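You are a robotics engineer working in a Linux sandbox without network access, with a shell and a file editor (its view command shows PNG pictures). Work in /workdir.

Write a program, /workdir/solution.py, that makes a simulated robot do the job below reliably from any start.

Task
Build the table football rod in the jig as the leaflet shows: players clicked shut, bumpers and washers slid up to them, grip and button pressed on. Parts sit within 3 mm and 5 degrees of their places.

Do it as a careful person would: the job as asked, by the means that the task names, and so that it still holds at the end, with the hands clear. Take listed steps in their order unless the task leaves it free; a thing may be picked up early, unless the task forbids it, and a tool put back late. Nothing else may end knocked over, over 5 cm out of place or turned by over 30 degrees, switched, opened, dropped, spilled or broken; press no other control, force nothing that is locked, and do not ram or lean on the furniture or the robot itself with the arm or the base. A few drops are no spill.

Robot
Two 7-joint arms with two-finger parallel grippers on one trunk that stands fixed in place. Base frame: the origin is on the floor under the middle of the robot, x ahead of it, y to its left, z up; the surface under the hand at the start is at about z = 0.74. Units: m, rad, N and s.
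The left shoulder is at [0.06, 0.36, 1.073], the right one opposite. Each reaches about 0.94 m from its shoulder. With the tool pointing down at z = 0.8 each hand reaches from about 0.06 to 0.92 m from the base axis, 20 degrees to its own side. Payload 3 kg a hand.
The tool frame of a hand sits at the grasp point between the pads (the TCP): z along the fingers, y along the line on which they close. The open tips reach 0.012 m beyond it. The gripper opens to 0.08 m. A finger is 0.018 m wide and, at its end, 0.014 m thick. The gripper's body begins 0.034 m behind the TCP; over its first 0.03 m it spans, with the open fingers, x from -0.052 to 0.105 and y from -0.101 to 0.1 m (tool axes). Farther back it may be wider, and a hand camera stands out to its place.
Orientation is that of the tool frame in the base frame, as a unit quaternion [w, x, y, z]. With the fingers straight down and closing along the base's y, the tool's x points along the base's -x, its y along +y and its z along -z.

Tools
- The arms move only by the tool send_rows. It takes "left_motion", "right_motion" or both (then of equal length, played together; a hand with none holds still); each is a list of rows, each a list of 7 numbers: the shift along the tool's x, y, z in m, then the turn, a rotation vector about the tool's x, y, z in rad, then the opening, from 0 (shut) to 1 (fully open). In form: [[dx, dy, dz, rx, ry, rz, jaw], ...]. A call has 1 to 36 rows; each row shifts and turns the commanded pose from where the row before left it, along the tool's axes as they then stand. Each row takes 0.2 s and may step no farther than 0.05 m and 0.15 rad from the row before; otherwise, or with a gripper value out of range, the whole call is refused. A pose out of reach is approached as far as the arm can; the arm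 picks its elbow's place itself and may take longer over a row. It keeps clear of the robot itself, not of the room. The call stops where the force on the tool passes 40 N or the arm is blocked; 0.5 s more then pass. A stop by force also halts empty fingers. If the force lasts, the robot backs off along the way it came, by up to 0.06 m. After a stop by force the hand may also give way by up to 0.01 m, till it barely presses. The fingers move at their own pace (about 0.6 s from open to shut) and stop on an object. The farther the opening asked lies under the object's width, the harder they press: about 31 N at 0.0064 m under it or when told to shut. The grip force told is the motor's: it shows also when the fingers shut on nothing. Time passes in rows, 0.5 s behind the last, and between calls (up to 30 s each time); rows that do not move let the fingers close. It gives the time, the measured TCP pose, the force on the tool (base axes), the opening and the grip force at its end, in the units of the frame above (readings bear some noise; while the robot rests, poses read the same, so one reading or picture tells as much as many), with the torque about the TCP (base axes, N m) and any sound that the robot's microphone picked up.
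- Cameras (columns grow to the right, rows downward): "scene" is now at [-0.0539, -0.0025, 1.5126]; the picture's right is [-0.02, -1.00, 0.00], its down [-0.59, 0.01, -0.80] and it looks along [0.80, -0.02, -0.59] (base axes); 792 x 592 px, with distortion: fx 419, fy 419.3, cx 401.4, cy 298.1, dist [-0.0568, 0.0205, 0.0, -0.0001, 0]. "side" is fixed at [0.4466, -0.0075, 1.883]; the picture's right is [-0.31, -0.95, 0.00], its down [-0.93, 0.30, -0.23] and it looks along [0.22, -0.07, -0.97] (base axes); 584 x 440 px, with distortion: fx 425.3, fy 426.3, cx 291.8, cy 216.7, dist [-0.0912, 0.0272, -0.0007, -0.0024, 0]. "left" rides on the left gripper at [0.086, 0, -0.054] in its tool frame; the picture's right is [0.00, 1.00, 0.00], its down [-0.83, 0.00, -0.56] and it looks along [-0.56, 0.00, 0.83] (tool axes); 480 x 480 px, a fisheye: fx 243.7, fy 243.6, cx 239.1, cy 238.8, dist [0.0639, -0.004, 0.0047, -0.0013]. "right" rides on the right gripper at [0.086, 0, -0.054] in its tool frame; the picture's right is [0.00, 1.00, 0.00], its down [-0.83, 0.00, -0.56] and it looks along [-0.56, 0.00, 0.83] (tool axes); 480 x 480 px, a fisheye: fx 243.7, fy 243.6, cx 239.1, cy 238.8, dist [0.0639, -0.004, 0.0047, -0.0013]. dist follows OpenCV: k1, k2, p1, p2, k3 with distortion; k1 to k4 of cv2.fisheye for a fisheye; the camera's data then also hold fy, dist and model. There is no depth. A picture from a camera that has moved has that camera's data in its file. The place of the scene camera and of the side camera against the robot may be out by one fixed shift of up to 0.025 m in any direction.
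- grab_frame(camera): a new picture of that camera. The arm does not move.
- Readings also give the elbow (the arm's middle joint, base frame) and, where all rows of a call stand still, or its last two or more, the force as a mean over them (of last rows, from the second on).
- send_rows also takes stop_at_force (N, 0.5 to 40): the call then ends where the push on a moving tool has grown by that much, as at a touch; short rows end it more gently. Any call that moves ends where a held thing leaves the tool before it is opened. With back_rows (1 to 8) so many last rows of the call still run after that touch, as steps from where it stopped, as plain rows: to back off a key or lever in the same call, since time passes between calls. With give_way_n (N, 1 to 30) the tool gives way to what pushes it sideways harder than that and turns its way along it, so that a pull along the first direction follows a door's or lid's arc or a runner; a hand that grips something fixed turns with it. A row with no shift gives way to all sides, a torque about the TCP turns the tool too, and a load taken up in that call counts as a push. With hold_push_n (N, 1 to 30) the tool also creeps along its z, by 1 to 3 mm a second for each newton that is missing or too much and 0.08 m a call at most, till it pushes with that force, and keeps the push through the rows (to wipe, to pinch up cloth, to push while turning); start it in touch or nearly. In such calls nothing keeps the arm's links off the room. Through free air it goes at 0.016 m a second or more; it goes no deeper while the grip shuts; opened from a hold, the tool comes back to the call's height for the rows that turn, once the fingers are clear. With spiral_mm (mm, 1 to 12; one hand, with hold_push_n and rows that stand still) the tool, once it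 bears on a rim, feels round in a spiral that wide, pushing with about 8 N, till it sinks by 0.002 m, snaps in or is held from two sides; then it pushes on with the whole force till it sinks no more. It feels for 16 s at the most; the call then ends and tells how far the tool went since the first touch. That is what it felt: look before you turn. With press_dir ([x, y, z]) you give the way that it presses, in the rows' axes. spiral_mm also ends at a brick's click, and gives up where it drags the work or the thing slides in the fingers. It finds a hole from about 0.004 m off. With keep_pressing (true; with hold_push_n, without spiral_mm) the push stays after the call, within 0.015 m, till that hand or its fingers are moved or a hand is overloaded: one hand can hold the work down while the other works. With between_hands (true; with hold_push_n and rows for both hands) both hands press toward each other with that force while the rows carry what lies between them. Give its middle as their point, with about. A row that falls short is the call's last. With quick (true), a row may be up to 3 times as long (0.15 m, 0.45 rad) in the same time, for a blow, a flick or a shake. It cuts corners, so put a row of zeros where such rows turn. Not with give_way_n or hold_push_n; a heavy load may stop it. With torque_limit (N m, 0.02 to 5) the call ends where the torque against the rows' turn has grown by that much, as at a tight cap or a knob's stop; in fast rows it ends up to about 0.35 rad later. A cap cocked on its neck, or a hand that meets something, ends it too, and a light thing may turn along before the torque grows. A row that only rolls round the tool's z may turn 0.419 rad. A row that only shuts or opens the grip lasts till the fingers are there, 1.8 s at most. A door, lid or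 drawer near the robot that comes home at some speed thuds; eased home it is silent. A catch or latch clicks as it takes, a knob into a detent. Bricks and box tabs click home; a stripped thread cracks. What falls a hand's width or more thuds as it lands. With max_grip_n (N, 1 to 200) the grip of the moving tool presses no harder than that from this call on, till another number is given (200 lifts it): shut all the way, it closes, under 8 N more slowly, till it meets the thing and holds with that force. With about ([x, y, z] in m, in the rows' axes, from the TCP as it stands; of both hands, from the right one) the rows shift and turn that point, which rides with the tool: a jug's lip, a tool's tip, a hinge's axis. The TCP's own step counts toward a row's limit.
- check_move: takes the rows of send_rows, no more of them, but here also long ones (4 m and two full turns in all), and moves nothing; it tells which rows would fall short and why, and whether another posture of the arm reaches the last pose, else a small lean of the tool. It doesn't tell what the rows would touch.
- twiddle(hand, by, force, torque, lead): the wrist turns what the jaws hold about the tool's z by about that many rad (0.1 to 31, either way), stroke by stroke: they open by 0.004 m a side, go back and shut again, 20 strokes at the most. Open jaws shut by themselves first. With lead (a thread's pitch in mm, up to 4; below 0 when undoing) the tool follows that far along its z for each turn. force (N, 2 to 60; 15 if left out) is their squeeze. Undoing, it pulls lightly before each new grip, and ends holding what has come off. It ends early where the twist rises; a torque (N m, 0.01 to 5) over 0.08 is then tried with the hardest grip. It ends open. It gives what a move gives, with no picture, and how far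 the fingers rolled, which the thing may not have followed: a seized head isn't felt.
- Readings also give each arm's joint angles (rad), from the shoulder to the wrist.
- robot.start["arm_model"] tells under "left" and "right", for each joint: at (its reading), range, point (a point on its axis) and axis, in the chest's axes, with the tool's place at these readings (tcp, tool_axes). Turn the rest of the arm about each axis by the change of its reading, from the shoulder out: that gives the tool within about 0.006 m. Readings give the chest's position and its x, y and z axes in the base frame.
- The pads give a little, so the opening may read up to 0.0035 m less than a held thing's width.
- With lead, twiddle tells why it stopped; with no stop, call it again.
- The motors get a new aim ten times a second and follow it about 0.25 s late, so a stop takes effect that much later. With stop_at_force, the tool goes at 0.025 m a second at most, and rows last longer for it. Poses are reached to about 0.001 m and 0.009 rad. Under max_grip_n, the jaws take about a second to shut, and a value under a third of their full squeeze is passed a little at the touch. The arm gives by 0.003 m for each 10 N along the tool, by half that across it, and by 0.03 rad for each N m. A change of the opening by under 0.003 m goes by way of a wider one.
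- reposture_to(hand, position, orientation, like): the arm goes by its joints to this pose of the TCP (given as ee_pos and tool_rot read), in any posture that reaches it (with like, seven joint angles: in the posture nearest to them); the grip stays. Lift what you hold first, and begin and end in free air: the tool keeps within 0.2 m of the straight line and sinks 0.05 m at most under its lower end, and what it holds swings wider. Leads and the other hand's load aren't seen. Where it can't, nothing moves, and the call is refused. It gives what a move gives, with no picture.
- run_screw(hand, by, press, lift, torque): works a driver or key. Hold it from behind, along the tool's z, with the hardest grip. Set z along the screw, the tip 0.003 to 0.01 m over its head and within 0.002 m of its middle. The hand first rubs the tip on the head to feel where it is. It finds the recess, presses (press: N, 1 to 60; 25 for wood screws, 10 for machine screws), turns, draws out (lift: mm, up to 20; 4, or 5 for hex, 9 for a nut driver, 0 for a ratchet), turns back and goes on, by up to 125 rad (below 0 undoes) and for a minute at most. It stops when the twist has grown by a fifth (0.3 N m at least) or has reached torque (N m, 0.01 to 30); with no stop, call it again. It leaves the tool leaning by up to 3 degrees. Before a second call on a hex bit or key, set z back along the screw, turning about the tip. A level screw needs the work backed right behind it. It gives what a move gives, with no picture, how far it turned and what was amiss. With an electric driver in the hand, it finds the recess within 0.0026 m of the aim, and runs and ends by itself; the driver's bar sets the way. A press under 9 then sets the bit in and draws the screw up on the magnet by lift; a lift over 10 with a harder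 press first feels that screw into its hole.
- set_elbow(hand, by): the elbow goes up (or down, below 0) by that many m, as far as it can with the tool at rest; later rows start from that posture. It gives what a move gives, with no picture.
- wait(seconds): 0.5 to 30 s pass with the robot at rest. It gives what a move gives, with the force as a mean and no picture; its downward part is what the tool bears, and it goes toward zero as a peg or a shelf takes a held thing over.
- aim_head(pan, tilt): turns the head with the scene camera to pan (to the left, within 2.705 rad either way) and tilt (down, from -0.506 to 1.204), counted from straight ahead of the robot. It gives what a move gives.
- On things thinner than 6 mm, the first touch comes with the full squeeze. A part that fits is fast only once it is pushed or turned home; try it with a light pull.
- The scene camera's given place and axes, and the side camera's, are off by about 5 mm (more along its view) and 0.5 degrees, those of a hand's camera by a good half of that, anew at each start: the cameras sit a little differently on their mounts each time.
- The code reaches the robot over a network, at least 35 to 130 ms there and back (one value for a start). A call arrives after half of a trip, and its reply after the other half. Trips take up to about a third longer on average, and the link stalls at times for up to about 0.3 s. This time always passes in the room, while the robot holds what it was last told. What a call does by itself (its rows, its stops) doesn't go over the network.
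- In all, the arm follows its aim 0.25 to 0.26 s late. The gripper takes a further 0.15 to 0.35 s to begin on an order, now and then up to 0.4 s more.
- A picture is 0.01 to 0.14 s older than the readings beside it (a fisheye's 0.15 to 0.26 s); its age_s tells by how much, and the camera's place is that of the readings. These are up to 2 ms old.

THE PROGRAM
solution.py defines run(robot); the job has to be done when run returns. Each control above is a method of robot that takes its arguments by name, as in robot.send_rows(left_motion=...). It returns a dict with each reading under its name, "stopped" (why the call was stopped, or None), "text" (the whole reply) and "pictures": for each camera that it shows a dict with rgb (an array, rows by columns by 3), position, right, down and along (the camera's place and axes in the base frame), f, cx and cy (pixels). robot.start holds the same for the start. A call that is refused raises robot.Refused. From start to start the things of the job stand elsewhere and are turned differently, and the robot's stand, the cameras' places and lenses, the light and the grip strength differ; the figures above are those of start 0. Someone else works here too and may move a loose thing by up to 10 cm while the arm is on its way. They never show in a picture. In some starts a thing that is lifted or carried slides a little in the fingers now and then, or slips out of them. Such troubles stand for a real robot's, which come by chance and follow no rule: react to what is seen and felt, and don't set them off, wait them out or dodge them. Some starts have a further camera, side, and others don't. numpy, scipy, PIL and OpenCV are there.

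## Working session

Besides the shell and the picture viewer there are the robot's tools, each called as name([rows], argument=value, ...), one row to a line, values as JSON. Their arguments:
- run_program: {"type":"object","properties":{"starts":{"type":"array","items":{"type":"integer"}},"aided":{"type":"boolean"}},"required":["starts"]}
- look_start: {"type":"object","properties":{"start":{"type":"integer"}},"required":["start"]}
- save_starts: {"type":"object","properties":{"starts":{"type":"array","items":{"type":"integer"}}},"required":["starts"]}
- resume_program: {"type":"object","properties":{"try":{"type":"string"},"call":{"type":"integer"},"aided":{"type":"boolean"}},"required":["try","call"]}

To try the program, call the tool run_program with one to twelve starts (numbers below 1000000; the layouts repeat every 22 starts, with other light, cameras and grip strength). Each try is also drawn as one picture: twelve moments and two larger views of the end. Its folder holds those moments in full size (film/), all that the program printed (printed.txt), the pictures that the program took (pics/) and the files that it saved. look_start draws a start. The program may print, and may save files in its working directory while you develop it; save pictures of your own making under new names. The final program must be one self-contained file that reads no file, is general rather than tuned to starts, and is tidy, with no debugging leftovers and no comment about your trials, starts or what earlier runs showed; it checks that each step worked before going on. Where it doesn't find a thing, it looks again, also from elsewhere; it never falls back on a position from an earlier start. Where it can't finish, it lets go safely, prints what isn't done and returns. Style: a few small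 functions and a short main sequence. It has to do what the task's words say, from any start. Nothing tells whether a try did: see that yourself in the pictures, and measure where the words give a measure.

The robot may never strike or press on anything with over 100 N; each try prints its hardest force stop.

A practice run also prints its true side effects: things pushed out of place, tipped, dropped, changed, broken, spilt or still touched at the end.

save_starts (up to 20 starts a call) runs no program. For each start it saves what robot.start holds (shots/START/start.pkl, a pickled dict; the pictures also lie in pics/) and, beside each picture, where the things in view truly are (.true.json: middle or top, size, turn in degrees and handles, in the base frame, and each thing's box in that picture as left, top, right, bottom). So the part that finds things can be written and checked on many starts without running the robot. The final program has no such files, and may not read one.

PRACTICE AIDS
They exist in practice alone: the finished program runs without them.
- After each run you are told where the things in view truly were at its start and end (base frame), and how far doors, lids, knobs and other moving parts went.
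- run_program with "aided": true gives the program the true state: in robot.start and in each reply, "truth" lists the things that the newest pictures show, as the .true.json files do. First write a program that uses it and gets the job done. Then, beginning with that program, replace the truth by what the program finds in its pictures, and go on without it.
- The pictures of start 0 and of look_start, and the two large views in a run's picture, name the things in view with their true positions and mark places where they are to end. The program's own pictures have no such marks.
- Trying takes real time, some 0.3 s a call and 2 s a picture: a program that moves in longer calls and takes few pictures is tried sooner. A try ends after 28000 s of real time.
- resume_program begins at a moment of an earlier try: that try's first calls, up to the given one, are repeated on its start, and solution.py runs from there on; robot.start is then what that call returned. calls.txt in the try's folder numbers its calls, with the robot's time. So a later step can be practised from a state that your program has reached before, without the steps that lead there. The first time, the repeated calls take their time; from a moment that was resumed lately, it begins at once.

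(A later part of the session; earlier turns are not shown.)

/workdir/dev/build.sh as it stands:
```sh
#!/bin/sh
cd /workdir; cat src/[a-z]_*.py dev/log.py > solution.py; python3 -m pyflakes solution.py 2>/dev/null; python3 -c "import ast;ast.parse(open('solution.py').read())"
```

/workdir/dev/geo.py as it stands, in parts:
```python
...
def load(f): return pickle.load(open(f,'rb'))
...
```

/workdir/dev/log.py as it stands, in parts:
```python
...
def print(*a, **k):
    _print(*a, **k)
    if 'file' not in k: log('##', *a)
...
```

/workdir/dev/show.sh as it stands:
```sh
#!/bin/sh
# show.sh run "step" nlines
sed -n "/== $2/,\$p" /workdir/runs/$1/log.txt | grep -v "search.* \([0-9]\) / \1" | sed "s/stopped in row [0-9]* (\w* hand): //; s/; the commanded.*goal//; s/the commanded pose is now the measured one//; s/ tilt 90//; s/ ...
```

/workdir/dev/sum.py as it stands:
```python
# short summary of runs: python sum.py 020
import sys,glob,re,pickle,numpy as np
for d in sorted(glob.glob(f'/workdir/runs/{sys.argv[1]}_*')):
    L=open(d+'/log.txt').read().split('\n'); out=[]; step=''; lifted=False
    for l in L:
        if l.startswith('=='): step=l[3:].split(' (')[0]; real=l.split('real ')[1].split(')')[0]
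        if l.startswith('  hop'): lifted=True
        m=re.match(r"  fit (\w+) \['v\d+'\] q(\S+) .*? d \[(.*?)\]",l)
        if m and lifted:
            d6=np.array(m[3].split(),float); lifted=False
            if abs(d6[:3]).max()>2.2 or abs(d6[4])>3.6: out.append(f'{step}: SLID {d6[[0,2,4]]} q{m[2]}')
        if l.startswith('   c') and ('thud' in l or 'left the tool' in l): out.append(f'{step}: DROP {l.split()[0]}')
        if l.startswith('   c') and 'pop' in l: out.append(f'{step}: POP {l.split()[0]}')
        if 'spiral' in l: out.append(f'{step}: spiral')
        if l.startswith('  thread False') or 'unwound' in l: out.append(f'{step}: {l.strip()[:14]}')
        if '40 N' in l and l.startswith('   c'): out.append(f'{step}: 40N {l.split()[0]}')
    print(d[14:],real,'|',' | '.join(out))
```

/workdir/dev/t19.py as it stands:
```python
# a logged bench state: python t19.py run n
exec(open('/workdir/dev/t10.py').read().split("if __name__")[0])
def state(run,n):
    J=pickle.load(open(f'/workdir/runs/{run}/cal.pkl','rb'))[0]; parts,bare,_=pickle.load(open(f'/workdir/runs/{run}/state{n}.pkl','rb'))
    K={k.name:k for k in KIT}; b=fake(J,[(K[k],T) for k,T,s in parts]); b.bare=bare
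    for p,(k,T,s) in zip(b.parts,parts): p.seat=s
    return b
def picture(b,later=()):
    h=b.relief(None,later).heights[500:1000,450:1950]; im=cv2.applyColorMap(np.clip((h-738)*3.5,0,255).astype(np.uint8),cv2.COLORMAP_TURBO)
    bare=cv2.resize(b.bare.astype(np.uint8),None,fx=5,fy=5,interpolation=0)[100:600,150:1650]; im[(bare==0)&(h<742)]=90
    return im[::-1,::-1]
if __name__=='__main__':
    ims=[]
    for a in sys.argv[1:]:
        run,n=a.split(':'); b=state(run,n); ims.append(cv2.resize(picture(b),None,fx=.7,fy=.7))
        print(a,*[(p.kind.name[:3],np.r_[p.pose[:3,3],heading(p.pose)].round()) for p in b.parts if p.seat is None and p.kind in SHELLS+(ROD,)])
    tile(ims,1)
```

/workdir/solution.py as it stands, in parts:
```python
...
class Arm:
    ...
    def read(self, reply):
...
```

View /tmp/a.png

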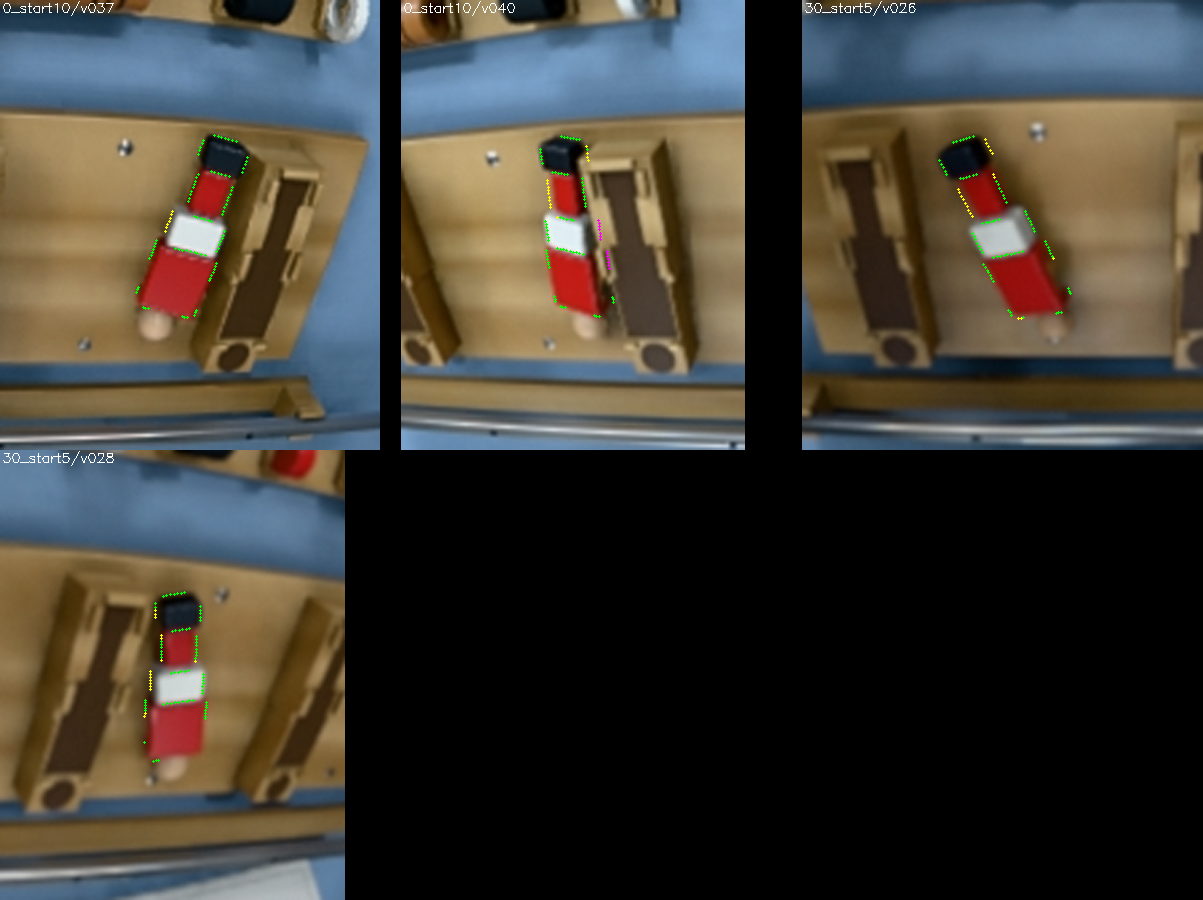

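```bash
cd /workdir && export OMP_NUM_THREADS=1 && cat dev/t20.py | cut -c1-200 | head -30; time python dev/t20.py 0 44 2>&1 | cut -c1-170 | tail -50
```

```text
# planner Monte-Carlo on the shells: python t20.py first last
exec(open("/workdir/dev/t19.py").read().rsplit("if __name__",1)[0])
from multiprocessing import Pool
def nudge(b,p,rng):
    for _ in range(50):
        a=rng.uniform(0,6.28); T=moved(p.pose,rng.uniform(40,100)*np.array([np.cos(a),np.sin(a),0]))
        foot=apply(T,underside(p.kind,6)); r=Relief(b.jig,[o for o in b.others(p) if o[0] is not ROD])
        if r.overlap(foot)<1 and b.is_bare(foot) and foot[:,0].max()<900: p.pose=T; return
def trial(n):
    rng=np.random.default_rng(n); J,parts=layout(n%22); out=[]; t=time.time()
    b=fake(J,[(k,moved(T,rng.uniform(-1.5,1.5,3)*[1,1,k not in SHELLS],rng.uniform(-2,2)*Z*(k is not ROD))) for k,T in parts])
    when=[rng.integers(1,9) if n>=44 else 0]; seen=set()
    def fake_advance(bench,part,path,later=()):
        hop,last=route(bench,part,path,later)
        if id(part) not in seen or rng.random()<.3:
            seen.add(id(part)); part.pose=moved(part.pose,rng.uniform(-1,1,3)*[1,1,0],rng.uniform(-1,1)*Z)
        when[0]-=1
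        if when[0]==0: nudge(b,part,rng); out.append('*'); raise Trouble('moved')
        hop,last=route(bench,part,path,later)
        if last and later: return hop
        out.append(desc(hop,last).split('>')[0]); part.pose=hop.end
        return hop if last else None
    globals()['advance']=fake_advance
    for what,f,*a in leaflet(b)[:8]:
        for attempt in range(3):
            try:
                if f is seat_rod:
                    r=b.loose(ROD)[0]; [rod_grasp(b,x,r) for x in b.arms]; r.pose=r.seat=rod_seat(b); out.append('rod')
                elif f is seat_shell:
                    p=handiest(b,a[0],[a[1]]); fetch(b,p,[a[1]]); p.seat=a[1]
2 2 ok R4 | l6 R1 | l7 L3 | rD0 r6 | rod | R0 | R2 | R6 | 4
8 8 ok l7 R0 | l10 R1 | L4 | rD0 r5 | rod | R0 | R0 | R4 | 4
14 14 ok R2 | lD0 l8 R0 | L4 | r8 | rod | R0 | R0 | R3 | 3
20 20 ok R0 | l5 R1 | L3 | rD0 r4 | rod | R0 | R0 | r12 R4 | 5
21 21 ok R0 | l5 R1 | L3 | rD0 r6 | rod | R0 | R0 | R4 | 4
24 2 ok R4 | l6 R1 | l7 L3 | rD0 r6 | rod | R0 | R2 | R6 | 4
30 8 ok l7 R0 | l10 R1 | L4 | rD0 r5 | rod | R0 | R0 | R4 | 5
33 11 ok R0 | l5 R1 | L3 | rD0 r7 | rod | R0 | R0 | R4 | 4
36 14 ok R2 | lD0 l8 R0 | L4 | r7 | rod | R0 | R0 | R3 | 3
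42 20 ok R0 | l5 R1 | L3 | rD0 r6 | rod | R0 | R0 | r13 R4 | 5
43 21 ok R0 | l5 R1 | L3 | rD0 r6 | rod | R0 | R0 | R4 | 4
44 of 44 mean s 4.418611943721771
real	1m37.623s
user	3m10.924s
sys	0m2.763s
```

```bash
cd /workdir && export OMP_NUM_THREADS=1 && time python dev/t20.py 44 154 2>&1 | grep -v " ok " | cut -c1-170 | tail -20; sh dev/build.sh; python -c "import ast;ast.parse(open('solution.py').read())"; tail -3 solution.py | cut -c1-100; rm -rf /tmp/src_031; cp -r src /tmp/src_031
```

```text
110 of 110 mean s 5.263029945980419
def _dump(b, *a):
    pickle.dump(([(p.kind.name, p.pose, p.seat) for p in b.parts], b.bare, [v.name for v in b.views]
_wrap('recover', _dump)
real	4m51.124s
user	9m27.452s
sys	0m7.643s
```

run_program(starts=[100,101,102,103,104,105,106,107,108,109,110,111])

```text
start 100: the program ran to its end; ended at 1046 s after 658 calls; force stops 0; side effects: none; picture: runs/031_start100/film.png
truly, at the start (base frame, m): steel rod middle [0.905, -0.13, 0.777], turned 90.0 degrees; pegged player shell middle [0.801, 0.139, 0.749], turned -68.0 degrees; pegged player shell middle [0.639, 0.398, 0.749], turned 65.0 degrees; pegged player shell middle [0.814, 0.276, 0.749], turned -75.0 degrees; rubber bumper middle [0.639, 0.005, 0.763], turned 0.0 degrees; nylon washer middle [0.641, 0.056, 0.763], turned -180.0 degrees; rubber bumper middle [0.639, -0.265, 0.763], turned 0.0 degrees; nylon washer middle [0.642, -0.316, 0.763], turned -180.0 degrees; striped player shell middle [0.708, -0.444, 0.746], turned 53.0 degrees; striped player shell middle [0.597, -0.501, 0.746], turned 178.0 degrees; striped player shell middle [0.761, -0.608, 0.746], turned -28.0 degrees; wooden grip middle [0.641, -0.1, 0.762], turned 180.0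 degrees; end button middle [0.641, -0.199, 0.761], turned 134.0 degrees
truly, at the end (base frame, m): steel rod middle [0.81, -0.163, 0.793], turned 128.0 degrees; pegged player shell middle [0.787, 0.041, 0.789], turned -89.0 degrees; pegged player shell middle [0.788, -0.299, 0.789], turned -89.0 degrees; pegged player shell middle [0.788, -0.129, 0.789], turned -89.0 degrees; rubber bumper middle [0.81, 0.07, 0.792], turned 0.0 degrees; nylon washer middle [0.81, 0.086, 0.792], turned -180.0 degrees; rubber bumper middle [0.811, -0.329, 0.792], turned 0.0 degrees; nylon washer middle [0.811, -0.344, 0.792], turned -180.0 degrees; striped player shell middle [0.787, 0.041, 0.8], turned -90.0 degrees; striped player shell middle [0.788, -0.129, 0.8], turned -89.0 degrees; striped player shell middle [0.788, -0.299, 0.8], turned -89.0 degrees; wooden grip middle [0.811, -0.501, 0.793], turned 180.0 degrees; end button middle [0.811, -0.552, 0.793], turned 1.0 degrees; floor fan vanes middle [0.45, 0.764, 0.99], turned to 0.0 degrees (shut 0.0, open 180.0)
truly, parts that move: floor fan vanes turns from 0 (shut) to 180 (open) degrees: 0 at the start, 0 to 0 on the way, 0 at the end
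right pegged shell: the pegged shell is not where it was
The rod is built.

start 101: the program ran to its end; ended at 903 s after 594 calls; force stops 0; side effects: none; picture: runs/031_start101/film.png
truly, at the start (base frame, m): steel rod middle [0.905, -0.13, 0.777], turned 90.0 degrees; pegged player shell middle [0.57, -0.105, 0.749], turned -171.0 degrees; pegged player shell middle [0.64, 0.19, 0.749], turned 106.0 degrees; pegged player shell middle [0.739, 0.368, 0.749], turned -103.0 degrees; rubber bumper middle [0.639, 0.005, 0.763], turned 0.0 degrees; nylon washer middle [0.641, 0.056, 0.763], turned -180.0 degrees; rubber bumper middle [0.639, -0.265, 0.763], turned 0.0 degrees; nylon washer middle [0.641, -0.316, 0.763], turned -180.0 degrees; striped player shell middle [0.583, -0.366, 0.746], turned -1.0 degrees; striped player shell middle [0.82, -0.453, 0.746], turned -165.0 degrees; striped player shell middle [0.736, -0.612, 0.746], turned -68.0 degrees; wooden grip middle [0.641, -0.1, 0.762], turned 180.0 degrees; end button middle [0.641, -0.199, 0.761], turned 134.0 degrees
truly, at the end (base frame, m): steel rod middle [0.81, -0.164, 0.793], turned 174.0 degrees; pegged player shell middle [0.787, -0.299, 0.789], turned -89.0 degrees; pegged player shell middle [0.787, -0.129, 0.789], turned -89.0 degrees; pegged player shell middle [0.787, 0.04, 0.789], turned -89.0 degrees; rubber bumper middle [0.81, 0.07, 0.792], turned 0.0 degrees; nylon washer middle [0.81, 0.085, 0.792], turned -180.0 degrees; rubber bumper middle [0.81, -0.329, 0.792], turned -180.0 degrees; nylon washer middle [0.81, -0.345, 0.792], turned -180.0 degrees; striped player shell middle [0.787, -0.129, 0.8], turned -89.0 degrees; striped player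 shell middle [0.787, -0.299, 0.8], turned -89.0 degrees; striped player shell middle [0.787, 0.04, 0.8], turned -90.0 degrees; wooden grip middle [0.81, -0.502, 0.793], turned 179.0 degrees; end button middle [0.81, -0.552, 0.793], turned 178.0 degrees; floor fan vanes middle [0.45, 0.763, 0.99], turned to 0.0 degrees (shut 0.0, open 180.0)
truly, parts that move: floor fan vanes turns from 0 (shut) to 180 (open) degrees: 0 at the start, 0 to 0 on the way, 0 at the end
The rod is built.

start 102: the program ran to its end; ended at 1167 s after 699 calls; force stops 0; side effects: none; picture: runs/031_start102/film.png
truly, at the start (base frame, m): steel rod middle [0.905, -0.18, 0.777], turned 90.0 degrees; pegged player shell middle [0.871, 0.161, 0.749], turned -65.0 degrees; pegged player shell middle [0.67, 0.215, 0.749], turned -101.0 degrees; pegged player shell middle [0.68, 0.112, 0.749], turned -81.0 degrees; rubber bumper middle [0.639, -0.045, 0.763], turned 0.0 degrees; nylon washer middle [0.641, 0.006, 0.763], turned -180.0 degrees; rubber bumper middle [0.639, -0.315, 0.763], turned 0.0 degrees; nylon washer middle [0.641, -0.366, 0.763], turned -180.0 degrees; striped player shell middle [0.682, -0.612, 0.746], turned -94.0 degrees; striped player shell middle [0.687, -0.491, 0.746], turned -137.0 degrees; striped player shell middle [0.832, -0.498, 0.746], turned -171.0 degrees; wooden grip middle [0.641, -0.15, 0.762], turned 180.0 degrees; end button middle [0.641, -0.249, 0.761], turned 134.0 degrees
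truly, at the end (base frame, m): steel rod middle [0.81, -0.214, 0.793], turned 104.0 degrees; pegged player shell middle [0.787, -0.179, 0.789], turned -89.0 degrees; pegged player shell middle [0.787, -0.01, 0.789], turned -90.0 degrees; pegged player shell middle [0.787, -0.349, 0.789], turned -89.0 degrees; rubber bumper middle [0.809, 0.019, 0.792], turned 0.0 degrees; nylon washer middle [0.811, -0.395, 0.792], turned -180.0 degrees; rubber bumper middle [0.81, -0.379, 0.792], turned -180.0 degrees; nylon washer middle [0.809, 0.035, 0.792], turned 0.0 degrees; striped player shell middle [0.787, -0.01, 0.8], turned -90.0 degrees; striped player shell middle [0.787, -0.349, 0.8], turned -89.0 degrees; striped player shell middle [0.787, -0.179, 0.8], turned -89.0 degrees; wooden grip middle [0.811, -0.552, 0.793], turned 1.0 degrees; end button middle [0.811, -0.602, 0.793], turned 0.0 degrees
truly, parts that move: floor fan vanes turns from 0 (shut) to 180 (open) degrees: 0 at the start, 0 to 0 on the way, 0 at the end
room for the rod: stopped in row 3 (right hand): the held thing left the tool; the commanded pose is now the measured one
rod: the rod is not where it was
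left washer: there is no room to handle the washer
The rod is built.

start 103: the program ran to its end; ended at 973 s after 641 calls; force stops 0; side effects: none; picture: runs/031_start103/film.png
truly, at the start (base frame, m): steel rod middle [0.905, -0.13, 0.777], turned 90.0 degrees; pegged player shell middle [0.673, 0.127, 0.749], turned -69.0 degrees; pegged player shell middle [0.77, 0.218, 0.749], turned -88.0 degrees; pegged player shell middle [0.76, 0.353, 0.749], turned -105.0 degrees; rubber bumper middle [0.639, 0.005, 0.763], turned 0.0 degrees; nylon washer middle [0.641, 0.056, 0.763], turned -180.0 degrees; rubber bumper middle [0.639, -0.265, 0.763], turned 0.0 degrees; nylon washer middle [0.642, -0.316, 0.763], turned -180.0 degrees; striped player shell middle [0.582, -0.187, 0.746], turned 6.0 degrees; striped player shell middle [0.772, -0.47, 0.746], turned -3.0 degrees; striped player shell middle [0.625, -0.497, 0.746], turned 74.0 degrees; wooden grip middle [0.641, -0.1, 0.762], turned 180.0 degrees; end button middle [0.641, -0.199, 0.761], turned 134.0 degrees
truly, at the end (base frame, m): steel rod middle [0.81, -0.164, 0.793], turned 93.0 degrees; pegged player shell middle [0.787, -0.299, 0.789], turned -89.0 degrees; pegged player shell middle [0.787, -0.129, 0.789], turned -89.0 degrees; pegged player shell middle [0.787, 0.04, 0.789], turned -89.0 degrees; rubber bumper middle [0.809, 0.07, 0.792], turned 1.0 degrees; nylon washer middle [0.809, 0.085, 0.792], turned -179.0 degrees; rubber bumper middle [0.81, -0.329, 0.792], turned 0.0 degrees; nylon washer middle [0.81, -0.344, 0.792], turned 180.0 degrees; striped player shell middle [0.787, -0.129, 0.8], turned -89.0 degrees; striped player shell middle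 [0.787, -0.299, 0.8], turned -89.0 degrees; striped player shell middle [0.787, 0.04, 0.8], turned -89.0 degrees; wooden grip middle [0.81, -0.502, 0.793], turned 180.0 degrees; end button middle [0.811, -0.552, 0.793], turned 1.0 degrees; floor fan vanes middle [0.45, 0.764, 0.99], turned to 0.0 degrees (shut 0.0, open 180.0)
truly, parts that move: floor fan vanes turns from 0 (shut) to 180 (open) degrees: 0 at the start, 0 to 0 on the way, 0 at the end
The rod is built.

start 104: the program ran to its end; ended at 1022 s after 647 calls; force stops 0; side effects: none; picture: runs/031_start104/film.png
truly, at the start (base frame, m): steel rod middle [0.905, -0.18, 0.777], turned 90.0 degrees; pegged player shell middle [0.832, 0.162, 0.749], turned -176.0 degrees; pegged player shell middle [0.683, 0.31, 0.749], turned -121.0 degrees; pegged player shell middle [0.695, 0.145, 0.749], turned -61.0 degrees; rubber bumper middle [0.639, -0.045, 0.763], turned 0.0 degrees; nylon washer middle [0.641, 0.006, 0.763], turned -180.0 degrees; rubber bumper middle [0.639, -0.315, 0.763], turned 0.0 degrees; nylon washer middle [0.642, -0.366, 0.763], turned -180.0 degrees; striped player shell middle [0.627, -0.428, 0.746], turned 94.0 degrees; striped player shell middle [0.824, -0.504, 0.746], turned 118.0 degrees; striped player shell middle [0.673, -0.602, 0.746], turned 103.0 degrees; wooden grip middle [0.641, -0.15, 0.762], turned 180.0 degrees; end button middle [0.641, -0.249, 0.761], turned 134.0 degrees
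truly, at the end (base frame, m): steel rod middle [0.81, -0.213, 0.793], turned 33.0 degrees; pegged player shell middle [0.787, -0.009, 0.789], turned -90.0 degrees; pegged player shell middle [0.787, -0.179, 0.789], turned -89.0 degrees; pegged player shell middle [0.787, -0.349, 0.789], turned -89.0 degrees; rubber bumper middle [0.81, 0.02, 0.792], turned -180.0 degrees; nylon washer middle [0.81, 0.036, 0.792], turned -180.0 degrees; rubber bumper middle [0.81, -0.379, 0.792], turned 0.0 degrees; nylon washer middle [0.81, -0.394, 0.792], turned 180.0 degrees; striped player shell middle [0.787, -0.179, 0.8], turned -89.0 degrees; striped player shell middle [0.787, -0.349, 0.8], turned -89.0 degrees; striped player shell middle [0.787, -0.009, 0.8], turned -90.0 degrees; wooden grip middle [0.81, -0.552, 0.793], turned 1.0 degrees; end button middle [0.81, -0.602, 0.793], turned 0.0 degrees; floor fan vanes middle [0.45, 0.714, 0.99], turned to 0.0 degrees (shut 0.0, open 180.0)
truly, parts that move: floor fan vanes turns from 0 (shut) to 180 (open) degrees: 0 at the start, 0 to 0 on the way, 0 at the end
The rod is built.

start 105: the program ran to its end; ended at 1163 s after 697 calls; force stops 0; side effects: none; picture: runs/031_start105/film.png
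truly, at the start (base frame, m): steel rod middle [0.905, 0.07, 0.777], turned 90.0 degrees; pegged player shell middle [0.745, 0.343, 0.749], turned -115.0 degrees; pegged player shell middle [0.79, 0.565, 0.749], turned 126.0 degrees; pegged player shell middle [0.695, 0.462, 0.749], turned 74.0 degrees; rubber bumper middle [0.639, 0.205, 0.763], turned 0.0 degrees; nylon washer middle [0.641, 0.256, 0.763], turned -180.0 degrees; rubber bumper middle [0.639, -0.065, 0.763], turned 0.0 degrees; nylon washer middle [0.641, -0.116, 0.763], turned -180.0 degrees; striped player shell middle [0.677, -0.223, 0.746], turned -131.0 degrees; striped player shell middle [0.796, -0.379, 0.746], turned 122.0 degrees; striped player shell middle [0.671, -0.387, 0.746], turned 16.0 degrees; wooden grip middle [0.641, 0.1, 0.762], turned 180.0 degrees; end button middle [0.641, 0.001, 0.761], turned 134.0 degrees
truly, at the end (base frame, m): steel rod middle [0.81, 0.036, 0.793], turned 157.0 degrees; pegged player shell middle [0.787, 0.24, 0.789], turned -90.0 degrees; pegged player shell middle [0.787, -0.099, 0.789], turned -89.0 degrees; pegged player shell middle [0.787, 0.071, 0.789], turned -89.0 degrees; rubber bumper middle [0.81, 0.269, 0.792], turned -180.0 degrees; nylon washer middle [0.81, 0.284, 0.792], turned -180.0 degrees; rubber bumper middle [0.81, -0.13, 0.792], turned -180.0 degrees; nylon washer middle [0.81, -0.145, 0.792], turned -180.0 degrees; striped player shell middle [0.787, -0.099, 0.8], turned -89.0 degrees; striped player shell middle [0.787, 0.07, 0.8], turned -88.0 degrees; striped player shell middle [0.787, 0.24, 0.8], turned -90.0 degrees; wooden grip middle [0.81, -0.303, 0.793], turned 180.0 degrees; end button middle [0.81, -0.353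, 0.793], turned 180.0 degrees
truly, parts that move: floor fan vanes turns from 0 (shut) to 180 (open) degrees: 0 at the start, 0 to 0 on the way, 0 at the end
left washer: stopped in row 17 (left hand): the held thing left the tool; the commanded pose is now the measured one
The rod is built.

start 106: the program ran to its end; ended at 1108 s after 663 calls; force stops 1, the hardest at 40 N; side effects: none; picture: runs/031_start106/film.png
truly, at the start (base frame, m): steel rod middle [0.905, -0.13, 0.777], turned 90.0 degrees; pegged player shell middle [0.671, 0.177, 0.749], turned -68.0 degrees; pegged player shell middle [0.824, 0.165, 0.749], turned 133.0 degrees; pegged player shell middle [0.791, 0.299, 0.749], turned -143.0 degrees; rubber bumper middle [0.639, 0.005, 0.763], turned 0.0 degrees; nylon washer middle [0.641, 0.056, 0.763], turned -180.0 degrees; rubber bumper middle [0.639, -0.265, 0.763], turned 0.0 degrees; nylon washer middle [0.642, -0.316, 0.763], turned -180.0 degrees; striped player shell middle [0.669, -0.46, 0.746], turned -80.0 degrees; striped player shell middle [0.822, -0.411, 0.746], turned -70.0 degrees; striped player shell middle [0.635, -0.557, 0.746], turned 129.0 degrees; wooden grip middle [0.641, -0.1, 0.762], turned 180.0 degrees; end button middle [0.641, -0.199, 0.761], turned 134.0 degrees
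truly, at the end (base frame, m): steel rod middle [0.81, -0.163, 0.793], turned 174.0 degrees; pegged player shell middle [0.787, -0.299, 0.789], turned -89.0 degrees; pegged player shell middle [0.787, -0.129, 0.789], turned -89.0 degrees; pegged player shell middle [0.787, 0.041, 0.789], turned -90.0 degrees; rubber bumper middle [0.81, 0.07, 0.792], turned 0.0 degrees; nylon washer middle [0.81, 0.085, 0.792], turned -180.0 degrees; rubber bumper middle [0.81, -0.329, 0.792], turned 0.0 degrees; nylon washer middle [0.81, -0.345, 0.792], turned -180.0 degrees; striped player shell middle [0.787, -0.129, 0.8], turned -89.0 degrees; striped player shell middle [0.787, -0.299, 0.8], turned -89.0 degrees; striped player shell middle [0.787, 0.041, 0.8], turned -90.0 degrees; wooden grip middle [0.81, -0.502, 0.793], turned 179.0 degrees; end button middle [0.81, -0.552, 0.793], turned 176.0 degrees; floor fan vanes middle [0.45, 0.764, 0.99], turned to 0.0 degrees (shut 0.0, open 180.0)
truly, parts that move: floor fan vanes turns from 0 (shut) to 180 (open) degrees: 0 at the start, 0 to 0 on the way, 0 at the end
right pegged shell: stopped in row 5 (right hand): the held thing left the tool; the commanded pose is now the measured one
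right pegged shell: stopped in row 5 (right hand): the held thing left the tool; the commanded pose is now the measured one
middle pegged shell: stopped in row 5 (right hand): the held thing left the tool; the commanded pose is now the measured one
middle striped shell: stopped in row 2 (right hand): the held thing left the tool; the commanded pose is now the measured one
The rod is built.

start 107: the program ran to its end; ended at 973 s after 656 calls; force stops 1, the hardest at 40 N; side effects: none; picture: runs/031_start107/film.png
truly, at the start (base frame, m): steel rod middle [0.905, -0.08, 0.777], turned 90.0 degrees; pegged player shell middle [0.675, 0.249, 0.749], turned 58.0 degrees; pegged player shell middle [0.824, 0.247, 0.749], turned 179.0 degrees; pegged player shell middle [0.752, 0.445, 0.749], turned 100.0 degrees; rubber bumper middle [0.639, 0.055, 0.763], turned 0.0 degrees; nylon washer middle [0.641, 0.106, 0.763], turned -180.0 degrees; rubber bumper middle [0.639, -0.215, 0.763], turned 0.0 degrees; nylon washer middle [0.642, -0.266, 0.763], turned -180.0 degrees; striped player shell middle [0.685, -0.339, 0.746], turned -99.0 degrees; striped player shell middle [0.782, -0.444, 0.747], turned -99.0 degrees; striped player shell middle [0.7, -0.577, 0.746], turned -145.0 degrees; wooden grip middle [0.641, -0.05, 0.762], turned 180.0 degrees; end button middle [0.641, -0.149, 0.761], turned 134.0 degrees
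truly, at the end (base frame, m): steel rod middle [0.81, -0.113, 0.793], turned 145.0 degrees; pegged player shell middle [0.788, -0.079, 0.789], turned -89.0 degrees; pegged player shell middle [0.788, -0.249, 0.789], turned -89.0 degrees; pegged player shell middle [0.787, 0.091, 0.789], turned -89.0 degrees; rubber bumper middle [0.81, 0.12, 0.792], turned 0.0 degrees; nylon washer middle [0.81, 0.135, 0.792], turned -179.0 degrees; rubber bumper middle [0.81, -0.278, 0.792], turned 180.0 degrees; nylon washer middle [0.81, -0.294, 0.792], turned 180.0 degrees; striped player shell middle [0.787, 0.09, 0.8], turned -89.0 degrees; striped player shell middle [0.788, -0.249, 0.8], turned -89.0 degrees; striped player shell middle [0.788, -0.079, 0.8], turned -88.0 degrees; wooden grip middle [0.81, -0.452, 0.793], turned 180.0 degrees; end button middle [0.81, -0.502, 0.793], turned 180.0 degrees; floor fan vanes middle [0.45, 0.814, 0.99], turned to 0.0 degrees (shut 0.0, open 180.0)
truly, parts that move: floor fan vanes turns from 0 (shut) to 180 (open) degrees: 0 at the start, 0 to 0 on the way, 0 at the end
The rod is built.

start 108: the program ran to its end; ended at 1136 s after 684 calls; force stops 0; side effects: none; picture: runs/031_start108/film.png
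truly, at the start (base frame, m): steel rod middle [0.905, -0.13, 0.777], turned 90.0 degrees; pegged player shell middle [0.761, 0.204, 0.749], turned -13.0 degrees; pegged player shell middle [0.608, 0.164, 0.749], turned 126.0 degrees; pegged player shell middle [0.654, 0.34, 0.749], turned 70.0 degrees; rubber bumper middle [0.639, 0.005, 0.763], turned 0.0 degrees; nylon washer middle [0.641, 0.056, 0.763], turned -180.0 degrees; rubber bumper middle [0.639, -0.265, 0.763], turned 0.0 degrees; nylon washer middle [0.642, -0.316, 0.763], turned -180.0 degrees; striped player shell middle [0.841, -0.591, 0.746], turned -1.0 degrees; striped player shell middle [0.797, -0.459, 0.746], turned 103.0 degrees; striped player shell middle [0.612, -0.599, 0.746], turned 166.0 degrees; wooden grip middle [0.641, -0.1, 0.762], turned 180.0 degrees; end button middle [0.641, -0.199, 0.761], turned 134.0 degrees
truly, at the end (base frame, m): steel rod middle [0.81, -0.164, 0.793], turned 158.0 degrees; pegged player shell middle [0.787, -0.129, 0.789], turned -89.0 degrees; pegged player shell middle [0.787, -0.299, 0.789], turned -89.0 degrees; pegged player shell middle [0.787, 0.04, 0.789], turned -90.0 degrees; rubber bumper middle [0.81, 0.069, 0.792], turned 0.0 degrees; nylon washer middle [0.81, 0.085, 0.792], turned -180.0 degrees; rubber bumper middle [0.81, -0.328, 0.792], turned 0.0 degrees; nylon washer middle [0.81, -0.344, 0.792], turned -180.0 degrees; striped player shell middle [0.787, 0.04, 0.8], turned -90.0 degrees; striped player shell middle [0.787, -0.299, 0.8], turned -89.0 degrees; striped player shell middle [0.787, -0.129, 0.8], turned -89.0 degrees; wooden grip middle [0.81, -0.502, 0.793], turned 179.0 degrees; end button middle [0.81, -0.553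, 0.793], turned 1.0 degrees; floor fan vanes middle [0.45, 0.764, 0.99], turned to 0.0 degrees (shut 0.0, open 180.0)
truly, parts that move: floor fan vanes turns from 0 (shut) to 180 (open) degrees: 0 at the start, 0 to 0 on the way, 0 at the end
right pegged shell: stopped in row 5 (right hand): the held thing left the tool; the commanded pose is now the measured one
The rod is built.

start 109: the program ran to its end; ended at 592 s after 240 calls; force stops 0; side effects: none; picture: runs/031_start109/film.png
truly, at the start (base frame, m): steel rod middle [0.905, -0.13, 0.777], turned 90.0 degrees; pegged player shell middle [0.643, 0.121, 0.749], turned 109.0 degrees; pegged player shell middle [0.698, 0.222, 0.749], turned 105.0 degrees; pegged player shell middle [0.705, 0.331, 0.749], turned -52.0 degrees; rubber bumper middle [0.639, 0.005, 0.763], turned 0.0 degrees; nylon washer middle [0.641, 0.056, 0.763], turned -180.0 degrees; rubber bumper middle [0.639, -0.265, 0.763], turned 0.0 degrees; nylon washer middle [0.642, -0.316, 0.763], turned -180.0 degrees; striped player shell middle [0.681, -0.304, 0.746], turned 5.0 degrees; striped player shell middle [0.827, -0.548, 0.746], turned 22.0 degrees; striped player shell middle [0.652, -0.532, 0.746], turned 42.0 degrees; wooden grip middle [0.641, -0.1, 0.762], turned 180.0 degrees; end button middle [0.641, -0.199, 0.761], turned 134.0 degrees
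truly, at the end (base frame, m): steel rod middle [0.905, -0.13, 0.777], turned 90.0 degrees; pegged player shell middle [0.787, -0.3, 0.789], turned -90.0 degrees; pegged player shell middle [0.788, -0.13, 0.789], turned -90.0 degrees; pegged player shell middle [0.788, 0.04, 0.789], turned -90.0 degrees; rubber bumper middle [0.639, 0.005, 0.763], turned 0.0 degrees; nylon washer middle [0.641, 0.056, 0.763], turned -180.0 degrees; rubber bumper middle [0.639, -0.265, 0.763], turned 0.0 degrees; nylon washer middle [0.642, -0.316, 0.763], turned -180.0 degrees; striped player shell middle [0.681, -0.304, 0.746], turned 5.0 degrees; striped player shell middle [0.723, -0.439, 0.747], turned -90.0 degrees; striped player shell middle [0.652, -0.532, 0.746], turned 42.0 degrees; wooden grip middle [0.641, -0.1, 0.762], turned 180.0 degrees; end button middle [0.641, -0.199, 0.761], turned 134.0 degrees; floor fan vanes middle [0.45, 0.764, 0.99], turned to 0.0 degrees (shut 0.0, open 180.0)
truly, parts that move: floor fan vanes turns from 0 (shut) to 180 (open) degrees: 0 at the start, 0 to 0 on the way, 0 at the end
room for the rod: there is no room to handle the striped shell
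room for the rod: there is no room to handle the striped shell
room for the rod: there is no room to handle the striped shell
room for the rod: there is no room to handle the striped shell
room for the rod: there is no room to handle the striped shell
room for the rod: there is no room to handle the striped shell
Not done: room for the rod, rod, right striped shell, middle striped shell, left striped shell, right bumper, left bumper, right washer, left washer, grip, button, last check of the left washer, last check of the right washer

start 110: the program ran to its end; ended at 893 s after 466 calls; force stops 0; side effects: none; picture: runs/031_start110/film.png
truly, at the start (base frame, m): steel rod middle [0.905, -0.13, 0.777], turned 90.0 degrees; pegged player shell middle [0.641, 0.116, 0.749], turned -115.0 degrees; pegged player shell middle [0.776, 0.279, 0.749], turned 8.0 degrees; pegged player shell middle [0.672, 0.287, 0.749], turned 170.0 degrees; rubber bumper middle [0.639, 0.005, 0.763], turned 0.0 degrees; nylon washer middle [0.641, 0.056, 0.763], turned -180.0 degrees; rubber bumper middle [0.639, -0.265, 0.763], turned 0.0 degrees; nylon washer middle [0.642, -0.316, 0.763], turned -180.0 degrees; striped player shell middle [0.714, -0.464, 0.746], turned -2.0 degrees; striped player shell middle [0.624, -0.427, 0.746], turned -24.0 degrees; striped player shell middle [0.766, -0.668, 0.746], turned 107.0 degrees; wooden grip middle [0.641, -0.1, 0.762], turned 180.0 degrees; end button middle [0.641, -0.199, 0.761], turned 134.0 degrees
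truly, at the end (base frame, m): steel rod middle [0.811, -0.164, 0.793], turned 102.0 degrees; pegged player shell middle [0.788, -0.3, 0.789], turned -90.0 degrees; pegged player shell middle [0.788, 0.041, 0.789], turned -90.0 degrees; pegged player shell middle [0.788, -0.129, 0.789], turned -90.0 degrees; rubber bumper middle [0.639, 0.005, 0.763], turned 0.0 degrees; nylon washer middle [0.641, 0.056, 0.763], turned -180.0 degrees; rubber bumper middle [0.639, -0.265, 0.763], turned 0.0 degrees; nylon washer middle [0.642, -0.316, 0.763], turned -180.0 degrees; striped player shell middle [0.788, -0.3, 0.8], turned -90.0 degrees; striped player shell middle [0.788, -0.129, 0.8], turned -90.0 degrees; striped player shell middle [0.58, -0.219, 0.747], turned -179.0 degrees; wooden grip middle [0.641, -0.1, 0.762], turned 180.0 degrees; end button middle [0.641, -0.199, 0.761], turned 135.0 degrees; floor fan vanes middle [0.45, 0.764, 0.99], turned to 0.0 degrees (shut 0.0, open 180.0)
truly, parts that move: floor fan vanes turns from 0 (shut) to 180 (open) degrees: 0 at the start, 0 to 0 on the way, 0 at the end
left striped shell: the striped shell has slid too far in the fingers
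left striped shell: the striped shell has slid too far in the fingers
left striped shell: the striped shell has slid too far in the fingers
left striped shell: the striped shell has slid too far in the fingers
left striped shell: the striped shell has slid too far in the fingers
left striped shell: the striped shell has slid too far in the fingers
Not done: left striped shell, right bumper, left bumper, right washer, left washer, grip, button, last check of the left washer, last check of the right washer

start 111: the program ran to its end; ended at 1033 s after 641 calls; force stops 0; side effects: none; picture: runs/031_start111/film.png
truly, at the start (base frame, m): steel rod middle [0.905, -0.13, 0.777], turned 90.0 degrees; pegged player shell middle [0.624, 0.179, 0.749], turned -34.0 degrees; pegged player shell middle [0.841, 0.239, 0.749], turned 170.0 degrees; pegged player shell middle [0.646, 0.299, 0.749], turned -73.0 degrees; rubber bumper middle [0.639, 0.005, 0.763], turned 0.0 degrees; nylon washer middle [0.641, 0.056, 0.763], turned -180.0 degrees; rubber bumper middle [0.639, -0.265, 0.763], turned 0.0 degrees; nylon washer middle [0.642, -0.316, 0.763], turned -180.0 degrees; striped player shell middle [0.58, -0.186, 0.746], turned -178.0 degrees; striped player shell middle [0.854, -0.471, 0.746], turned -109.0 degrees; striped player shell middle [0.709, -0.524, 0.746], turned -115.0 degrees; wooden grip middle [0.641, -0.1, 0.762], turned 180.0 degrees; end button middle [0.641, -0.199, 0.761], turned 134.0 degrees
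truly, at the end (base frame, m): steel rod middle [0.81, -0.164, 0.793], turned 126.0 degrees; pegged player shell middle [0.787, -0.299, 0.789], turned -89.0 degrees; pegged player shell middle [0.787, 0.04, 0.789], turned -90.0 degrees; pegged player shell middle [0.787, -0.129, 0.789], turned -89.0 degrees; rubber bumper middle [0.81, 0.07, 0.792], turned 0.0 degrees; nylon washer middle [0.81, 0.085, 0.792], turned -180.0 degrees; rubber bumper middle [0.81, -0.328, 0.792], turned -179.0 degrees; nylon washer middle [0.809, -0.344, 0.792], turned -179.0 degrees; striped player shell middle [0.787, 0.041, 0.8], turned -90.0 degrees; striped player shell middle [0.787, -0.299, 0.8], turned -88.0 degrees; striped player shell middle [0.787, -0.129, 0.8], turned -89.0 degrees; wooden grip middle [0.81, -0.502, 0.793], turned 179.0 degrees; end button middle [0.809, -0.552, 0.793], turned 1.0 degrees; floor fan vanes middle [0.45, 0.764, 0.99], turned to 0.0 degrees (shut 0.0, open 180.0)
truly, parts that move: floor fan vanes turns from 0 (shut) to 180 (open) degrees: 0 at the start, 0 to 0 on the way, 0 at the end
The rod is built.
```

```bash
cd /workdir; python dev/sum.py 031 | cut -c1-420; sh dev/show.sh 031_start109 "room for" 16 170; echo; sh dev/show.sh 031_start110 "left striped" 40 170
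```

```text
031_start100 1272s | 
031_start101 1063s | 
031_start102 1326s | middle pegged shell: SLID [ 3.9 -0.3  0.3] q1.00 | room for the rod: DROP c152
031_start103 1117s | 
031_start104 1177s | 
031_start105 1376s | left bumper: SLID [0.2 3.2 0.1] q0.63 | left washer: DROP c497
031_start106 1380s | right pegged shell: DROP c43 | right pegged shell: DROP c70 | middle pegged shell: DROP c143 | middle striped shell: DROP c296 | right washer: 40N c477
031_start107 1143s | middle striped shell: SLID [ 1.1 -2.2 -3.8] q0.57 | right washer: 40N c406
031_start108 1449s | right pegged shell: DROP c40
031_start109 971s | 
031_start110 1198s | left striped shell: SLID [ 0.9 -2.9 -2.4] q0.62
031_start111 1191s | 
== room for the rod (call 130, real 362s) [-14 17 -5 107 2 56 -20] [35 57 -16 67 11 46 21]
 fit stripe [v032] q1.00 [818. -526.4 746.1] d [-0.1 0.7 -0.4 -0.5 -0.3 -0.2] 
 fit stripe [v032, v033] q0.98 [817.9 -526.4 746.2] d [-0.1 -0. -0.4 -0.4 0.5 0. ] 
 hop right via cost 6.3 open 50 [825. -545. 753. -0. 0. 0. 112.] -> [726. -440. 753. 0. -0. 0. 0.]
 creep c140 r [-0. -0. -25.] False off [0.6 -0.4 0.5] w50.9 F [0.1 0.6 -0.2]
 fit stripe [v034] q0.86 [746.7 -438. 776.8] d [0.3 0.3 -0.3 0.1 -0.2 -0. ] 
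 c153 t270 r [725.8 -438.8 753.6] w33.3 F [0.5 -0.2 0.3] {stop_a: 5} STOP 
 c154 t271 r [725.8 -439.6 753.8] w33.3 F [0.3 0.4 0. ] {stop_a: 5} STOP 
 creep c154 r [-0. -0. -20.] True off [0.9 0.7 3.7] w33.3 F [0.3 0.4 0. ]
 gap -0.3
## room for the rod: there is no room to handle the striped shell
 state0
## room for the rod: there is no room to handle the striped shell
 state1
## room for the rod: there is no room to handle the striped shell
 state2

== left striped shell (call 233, real 553s) [15 55 4 64 -4 63 19] [-3 17 -17 107 6 56 -23]
 fit stripe [v049] q0.93 [745.1 -674.6 745.6] d [-0.9 0.3 -1.2 -0. -0.8 0. ] 
 fit stripe [v049, v050] q0.88 [745.1 -674.5 745.5] d [0.5 0.3 -1.2 0.4 -0.8 -0.1] 
 hop right via cost 13.4 open 50 [763. -669. 754. 0. -0. 0. 16.] -> [575. -220. 754. 0. -0. 0. 90.]
 creep c242 r [-0. -0. -25.] False off [-0.7 1.1 -0.2] w50.3 F [-0.2 0.7 -0.3]
 fit stripe [v051] q0.73 [573.3 -240.3 777.9] d [-0.2 0.1 0.1 -0.1 -0.3 -0. ] 
 c253 t406 r [575.4 -219.7 753.6] w33.4 F [0.7 0.4 -1.2] {stop_a: 5} STOP 
 c254 t407 r [575.1 -220.1 753.6] w33.4 F [-0.1 0. 0.1] {stop_a: 5} STOP 
 creep c254 r [-0. -0. -20.] True off [0. 0.1 4.3] w33.4 F [-0.1 0. 0.1]
 gap 0.3
 fit stripe [v052] q0.96 [575.6 -239.9 746.4] d [0.5 0. -0.4 0.1 -0.3 -0.4] 
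 fit stripe [v052, v053] q0.92 [575.5 -239.8 746.2] d [-0. -0.1 -0.6 0.2 -0.4 0.3] 
 hop left last cost 3.3 open 50 [576. -220. 754. -0. -0. 0. -90.] -> [791. 40. 807. -0. -0. 0. 0.]
 creep c266 l [-0. -0. -25.] False off [0.5 -1.1 0.7] w50.4 F [0.2 -0.1 -0.2]
 fit stripe [v054] q0.60 [810.8 41. 829.1] d [0.8 0.1 0.1 0.1 -1.3 0. ] 
## left striped shell: the striped shell has slid too far in the fingers
 state0
 c278 t450 l [575.5 -219.6 755.8] w33.3 F [-0.7 0.6 0.5] {stop_a: 5} STOP 
 c279 t451 l [576.4 -219.9 755.9] w33.3 F [-0.5 0.3 0.9] {stop_a: 5} STOP 
 creep c279 l [-0. -0. -20.] True off [0.9 -0.3 5.7] w33.3 F [-0.5 0.3 0.9]
 gap 1.7
 fit stripe [v063] q0.96 [575.7 -239.2 746. ] d [-0.1 0.5 -0.8 0.3 -0. -0. ] 
 fit stripe [v063, v064] q0.94 [575.4 -239.2 746.2] d [-0.4 -0.1 -0.6 0.1 0.7 -0. ] 
 hop left last cost 3.3 open 50 [576. -220. 754. -0. 0. 0. -90.] -> [791. 40. 807. -0. -0. 0. 0.]
 creep c304 l [-0. -0. -25.] False off [-0.3 0.8 -0.5] w50.3 F [-0.3 0.3 -0.2]
 fit stripe [v065] q0.64 [806.6 42.5 826.3] d [0.3 0.1 -1.4 0.1 -2.4 -0.3] 
## left striped shell: the striped shell has slid too far in the fingers
 state1
 creep c318 l [-0. -0. -20.] False off [0.4 -1.7 3.4] w33.1 F [-0.8 0.9 4.9]
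 gap -0.6
 fit stripe [v070] q0.96 [575.5 -240.6 746.1] d [-1.4 0.4 -0.7 0.4 0.2 -0.2] 
 fit stripe [v070, v071] q0.92 [575.9 -240.4 746.3] d [0.4 -0. -0.4 0.4 -0.6 0.1] 
 hop left last cost 3.4 open 50 [576. -221. 754. 0. -0. 0. -90.] -> [791. 40. 807. -0. -0. 0. 0.]
 creep c337 l [-0. -0. -25.] False off [-0.3 0.3 0.3] w50.1 F [-1.2 0.4 0.5]
 fit stripe [v072] q0.56 [808.7 41.5 826.9] d [0.9 0. -0.2 0. -1.2 -0.2] 
## left striped shell: the striped shell has slid too far in the fingers
 state2
 c348 t604 l [576. -220.5 753.9] w32.9 F [-0.4 -0.1 -0.1] {stop_a: 5} STOP 
 c349 t605 l [576.2 -220.5 753.9] w32.9 F [-0.3 0.3 0.1] {stop_a: 5} STOP 
 creep c349 l [-0. -0. -20.] True off [0.4 -0.5 3.5] w32.9 F [-0.3 0.3 0.1]
```

```bash
cd /workdir && cat dev/lay.py; python - <<'E'
import json,glob
for s in 0,22,21,1,23:
    f=sorted(glob.glob(f'/workdir/shots/{s}/pics/*scene*.true.json'))
    if f:
        d=json.load(open(f[0])); d=d if isinstance(d,list) else d.get('things',d)
        print(s,[(t['name'][:2],t['centre'][:2],t['yaw']) for t in d if 'shell' in t['name']])
E
```

```text
import json
KN={'pegged':PEGGED,'striped':STRIPED,'rubber':BUMPER,'nylon':WASHER,'wooden':GRIP,'end':BUTTON,'steel':ROD}
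def layout(n):
    th={}
    for f in glob.glob(f'/workdir/shots/{n}/pics/*.true.json'):
        for t in json.load(open(f))['things']: th[(t['name'],tuple(t['centre']))]=t
    parts=[]
    for t in th.values():
        k=KN.get(t['name'].split()[0]); c=np.array(t['centre'])*1000
        if k is None: continue
        if k is ROD: J=shift(810.2,c[1],793.3)
        parts.append((k,shell_pose(t) if k in (PEGGED,STRIPED) else pose(c)@shift(y={ROD:-310,BUTTON:-4}.get(k,0))))
    return J,parts
0 [('pe', [0.641, 0.116], -115.0), ('pe', [0.776, 0.279], 8.0), ('pe', [0.672, 0.287], 170.0), ('st', [0.714, -0.464], -2.0), ('st', [0.624, -0.427], -24.0), ('st', [0.766, -0.668], 107.0)]
22 [('pe', [0.641, 0.116], -115.0), ('pe', [0.776, 0.279], 8.0), ('pe', [0.672, 0.287], 170.0), ('st', [0.714, -0.464], -2.0), ('st', [0.624, -0.427], -24.0), ('st', [0.766, -0.668], 107.0)]
21 [('pe', [0.643, 0.121], 109.0), ('pe', [0.698, 0.221], 105.0), ('pe', [0.705, 0.331], -52.0), ('st', [0.681, -0.305], 5.0), ('st', [0.826, -0.548], 22.0), ('st', [0.652, -0.532], 42.0)]
1 [('pe', [0.624, 0.179], -34.0), ('pe', [0.841, 0.239], 170.0), ('pe', [0.646, 0.299], -73.0), ('st', [0.58, -0.186], -178.0), ('st', [0.854, -0.471], -109.0), ('st', [0.709, -0.524], -115.0)]
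23 [('pe', [0.624, 0.179], -34.0), ('pe', [0.841, 0.239], 170.0), ('pe', [0.646, 0.299], -73.0), ('st', [0.58, -0.186], -178.0), ('st', [0.854, -0.471], -109.0), ('st', [0.709, -0.524], -115.0)]
```

save_starts(starts=[200,201,202,203,204,205,206,207,208,209,210,211,212,213,214,215,216,217,218,219])

```text
shots/200: start.pkl, pics/000_scene.true.json, pics/000_right.true.json, pics/000_left.true.json, pics/000_side.true.json
shots/201: start.pkl, pics/000_scene.true.json, pics/000_right.true.json, pics/000_left.true.json, pics/000_side.true.json
shots/202: start.pkl, pics/000_scene.true.json, pics/000_right.true.json, pics/000_left.true.json, pics/000_side.true.json
shots/203: start.pkl, pics/000_scene.true.json, pics/000_right.true.json, pics/000_left.true.json, pics/000_side.true.json
shots/204: start.pkl, pics/000_scene.true.json, pics/000_right.true.json, pics/000_left.true.json, pics/000_side.true.json
shots/205: start.pkl, pics/000_scene.true.json, pics/000_right.true.json, pics/000_left.true.json, pics/000_side.true.json
shots/206: start.pkl, pics/000_scene.true.json, pics/000_right.true.json, pics/000_left.true.json, pics/000_side.true.json
shots/207: start.pkl, pics/000_scene.true.json, pics/000_right.true.json, pics/000_left.true.json, pics/000_side.true.json
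shots/208: start.pkl, pics/000_scene.true.json, pics/000_right.true.json, pics/000_left.true.json, pics/000_side.true.json
shots/209: start.pkl, pics/000_scene.true.json, pics/000_right.true.json, pics/000_left.true.json, pics/000_side.true.json
shots/210: start.pkl, pics/000_scene.true.json, pics/000_right.true.json, pics/000_left.true.json, pics/000_side.true.json
shots/211: start.pkl, pics/000_scene.true.json, pics/000_right.true.json, pics/000_left.true.json, pics/000_side.true.json
shots/212: start.pkl, pics/000_scene.true.json, pics/000_right.true.json, pics/000_left.true.json, pics/000_side.true.json
shots/213: start.pkl, pics/000_scene.true.json, pics/000_right.true.json, pics/000_left.true.json, pics/000_side.true.json
shots/214: start.pkl, pics/000_scene.true.json, pics/000_right.true.json, pics/000_left.true.json, pics/000_side.true.json
shots/215: start.pkl, pics/000_scene.true.json, pics/000_right.true.json, pics/000_left.true.json, pics/000_side.true.json
shots/216: start.pkl, pics/000_scene.true.json, pics/000_right.true.json, pics/000_left.true.json, pics/000_side.true.json
shots/217: start.pkl, pics/000_scene.true.json, pics/000_right.true.json, pics/000_left.true.json, pics/000_side.true.json
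shots/218: start.pkl, pics/000_scene.true.json, pics/000_right.true.json, pics/000_left.true.json, pics/000_side.true.json
shots/219: start.pkl, pics/000_scene.true.json, pics/000_right.true.json, pics/000_left.true.json, pics/000_side.true.json
```

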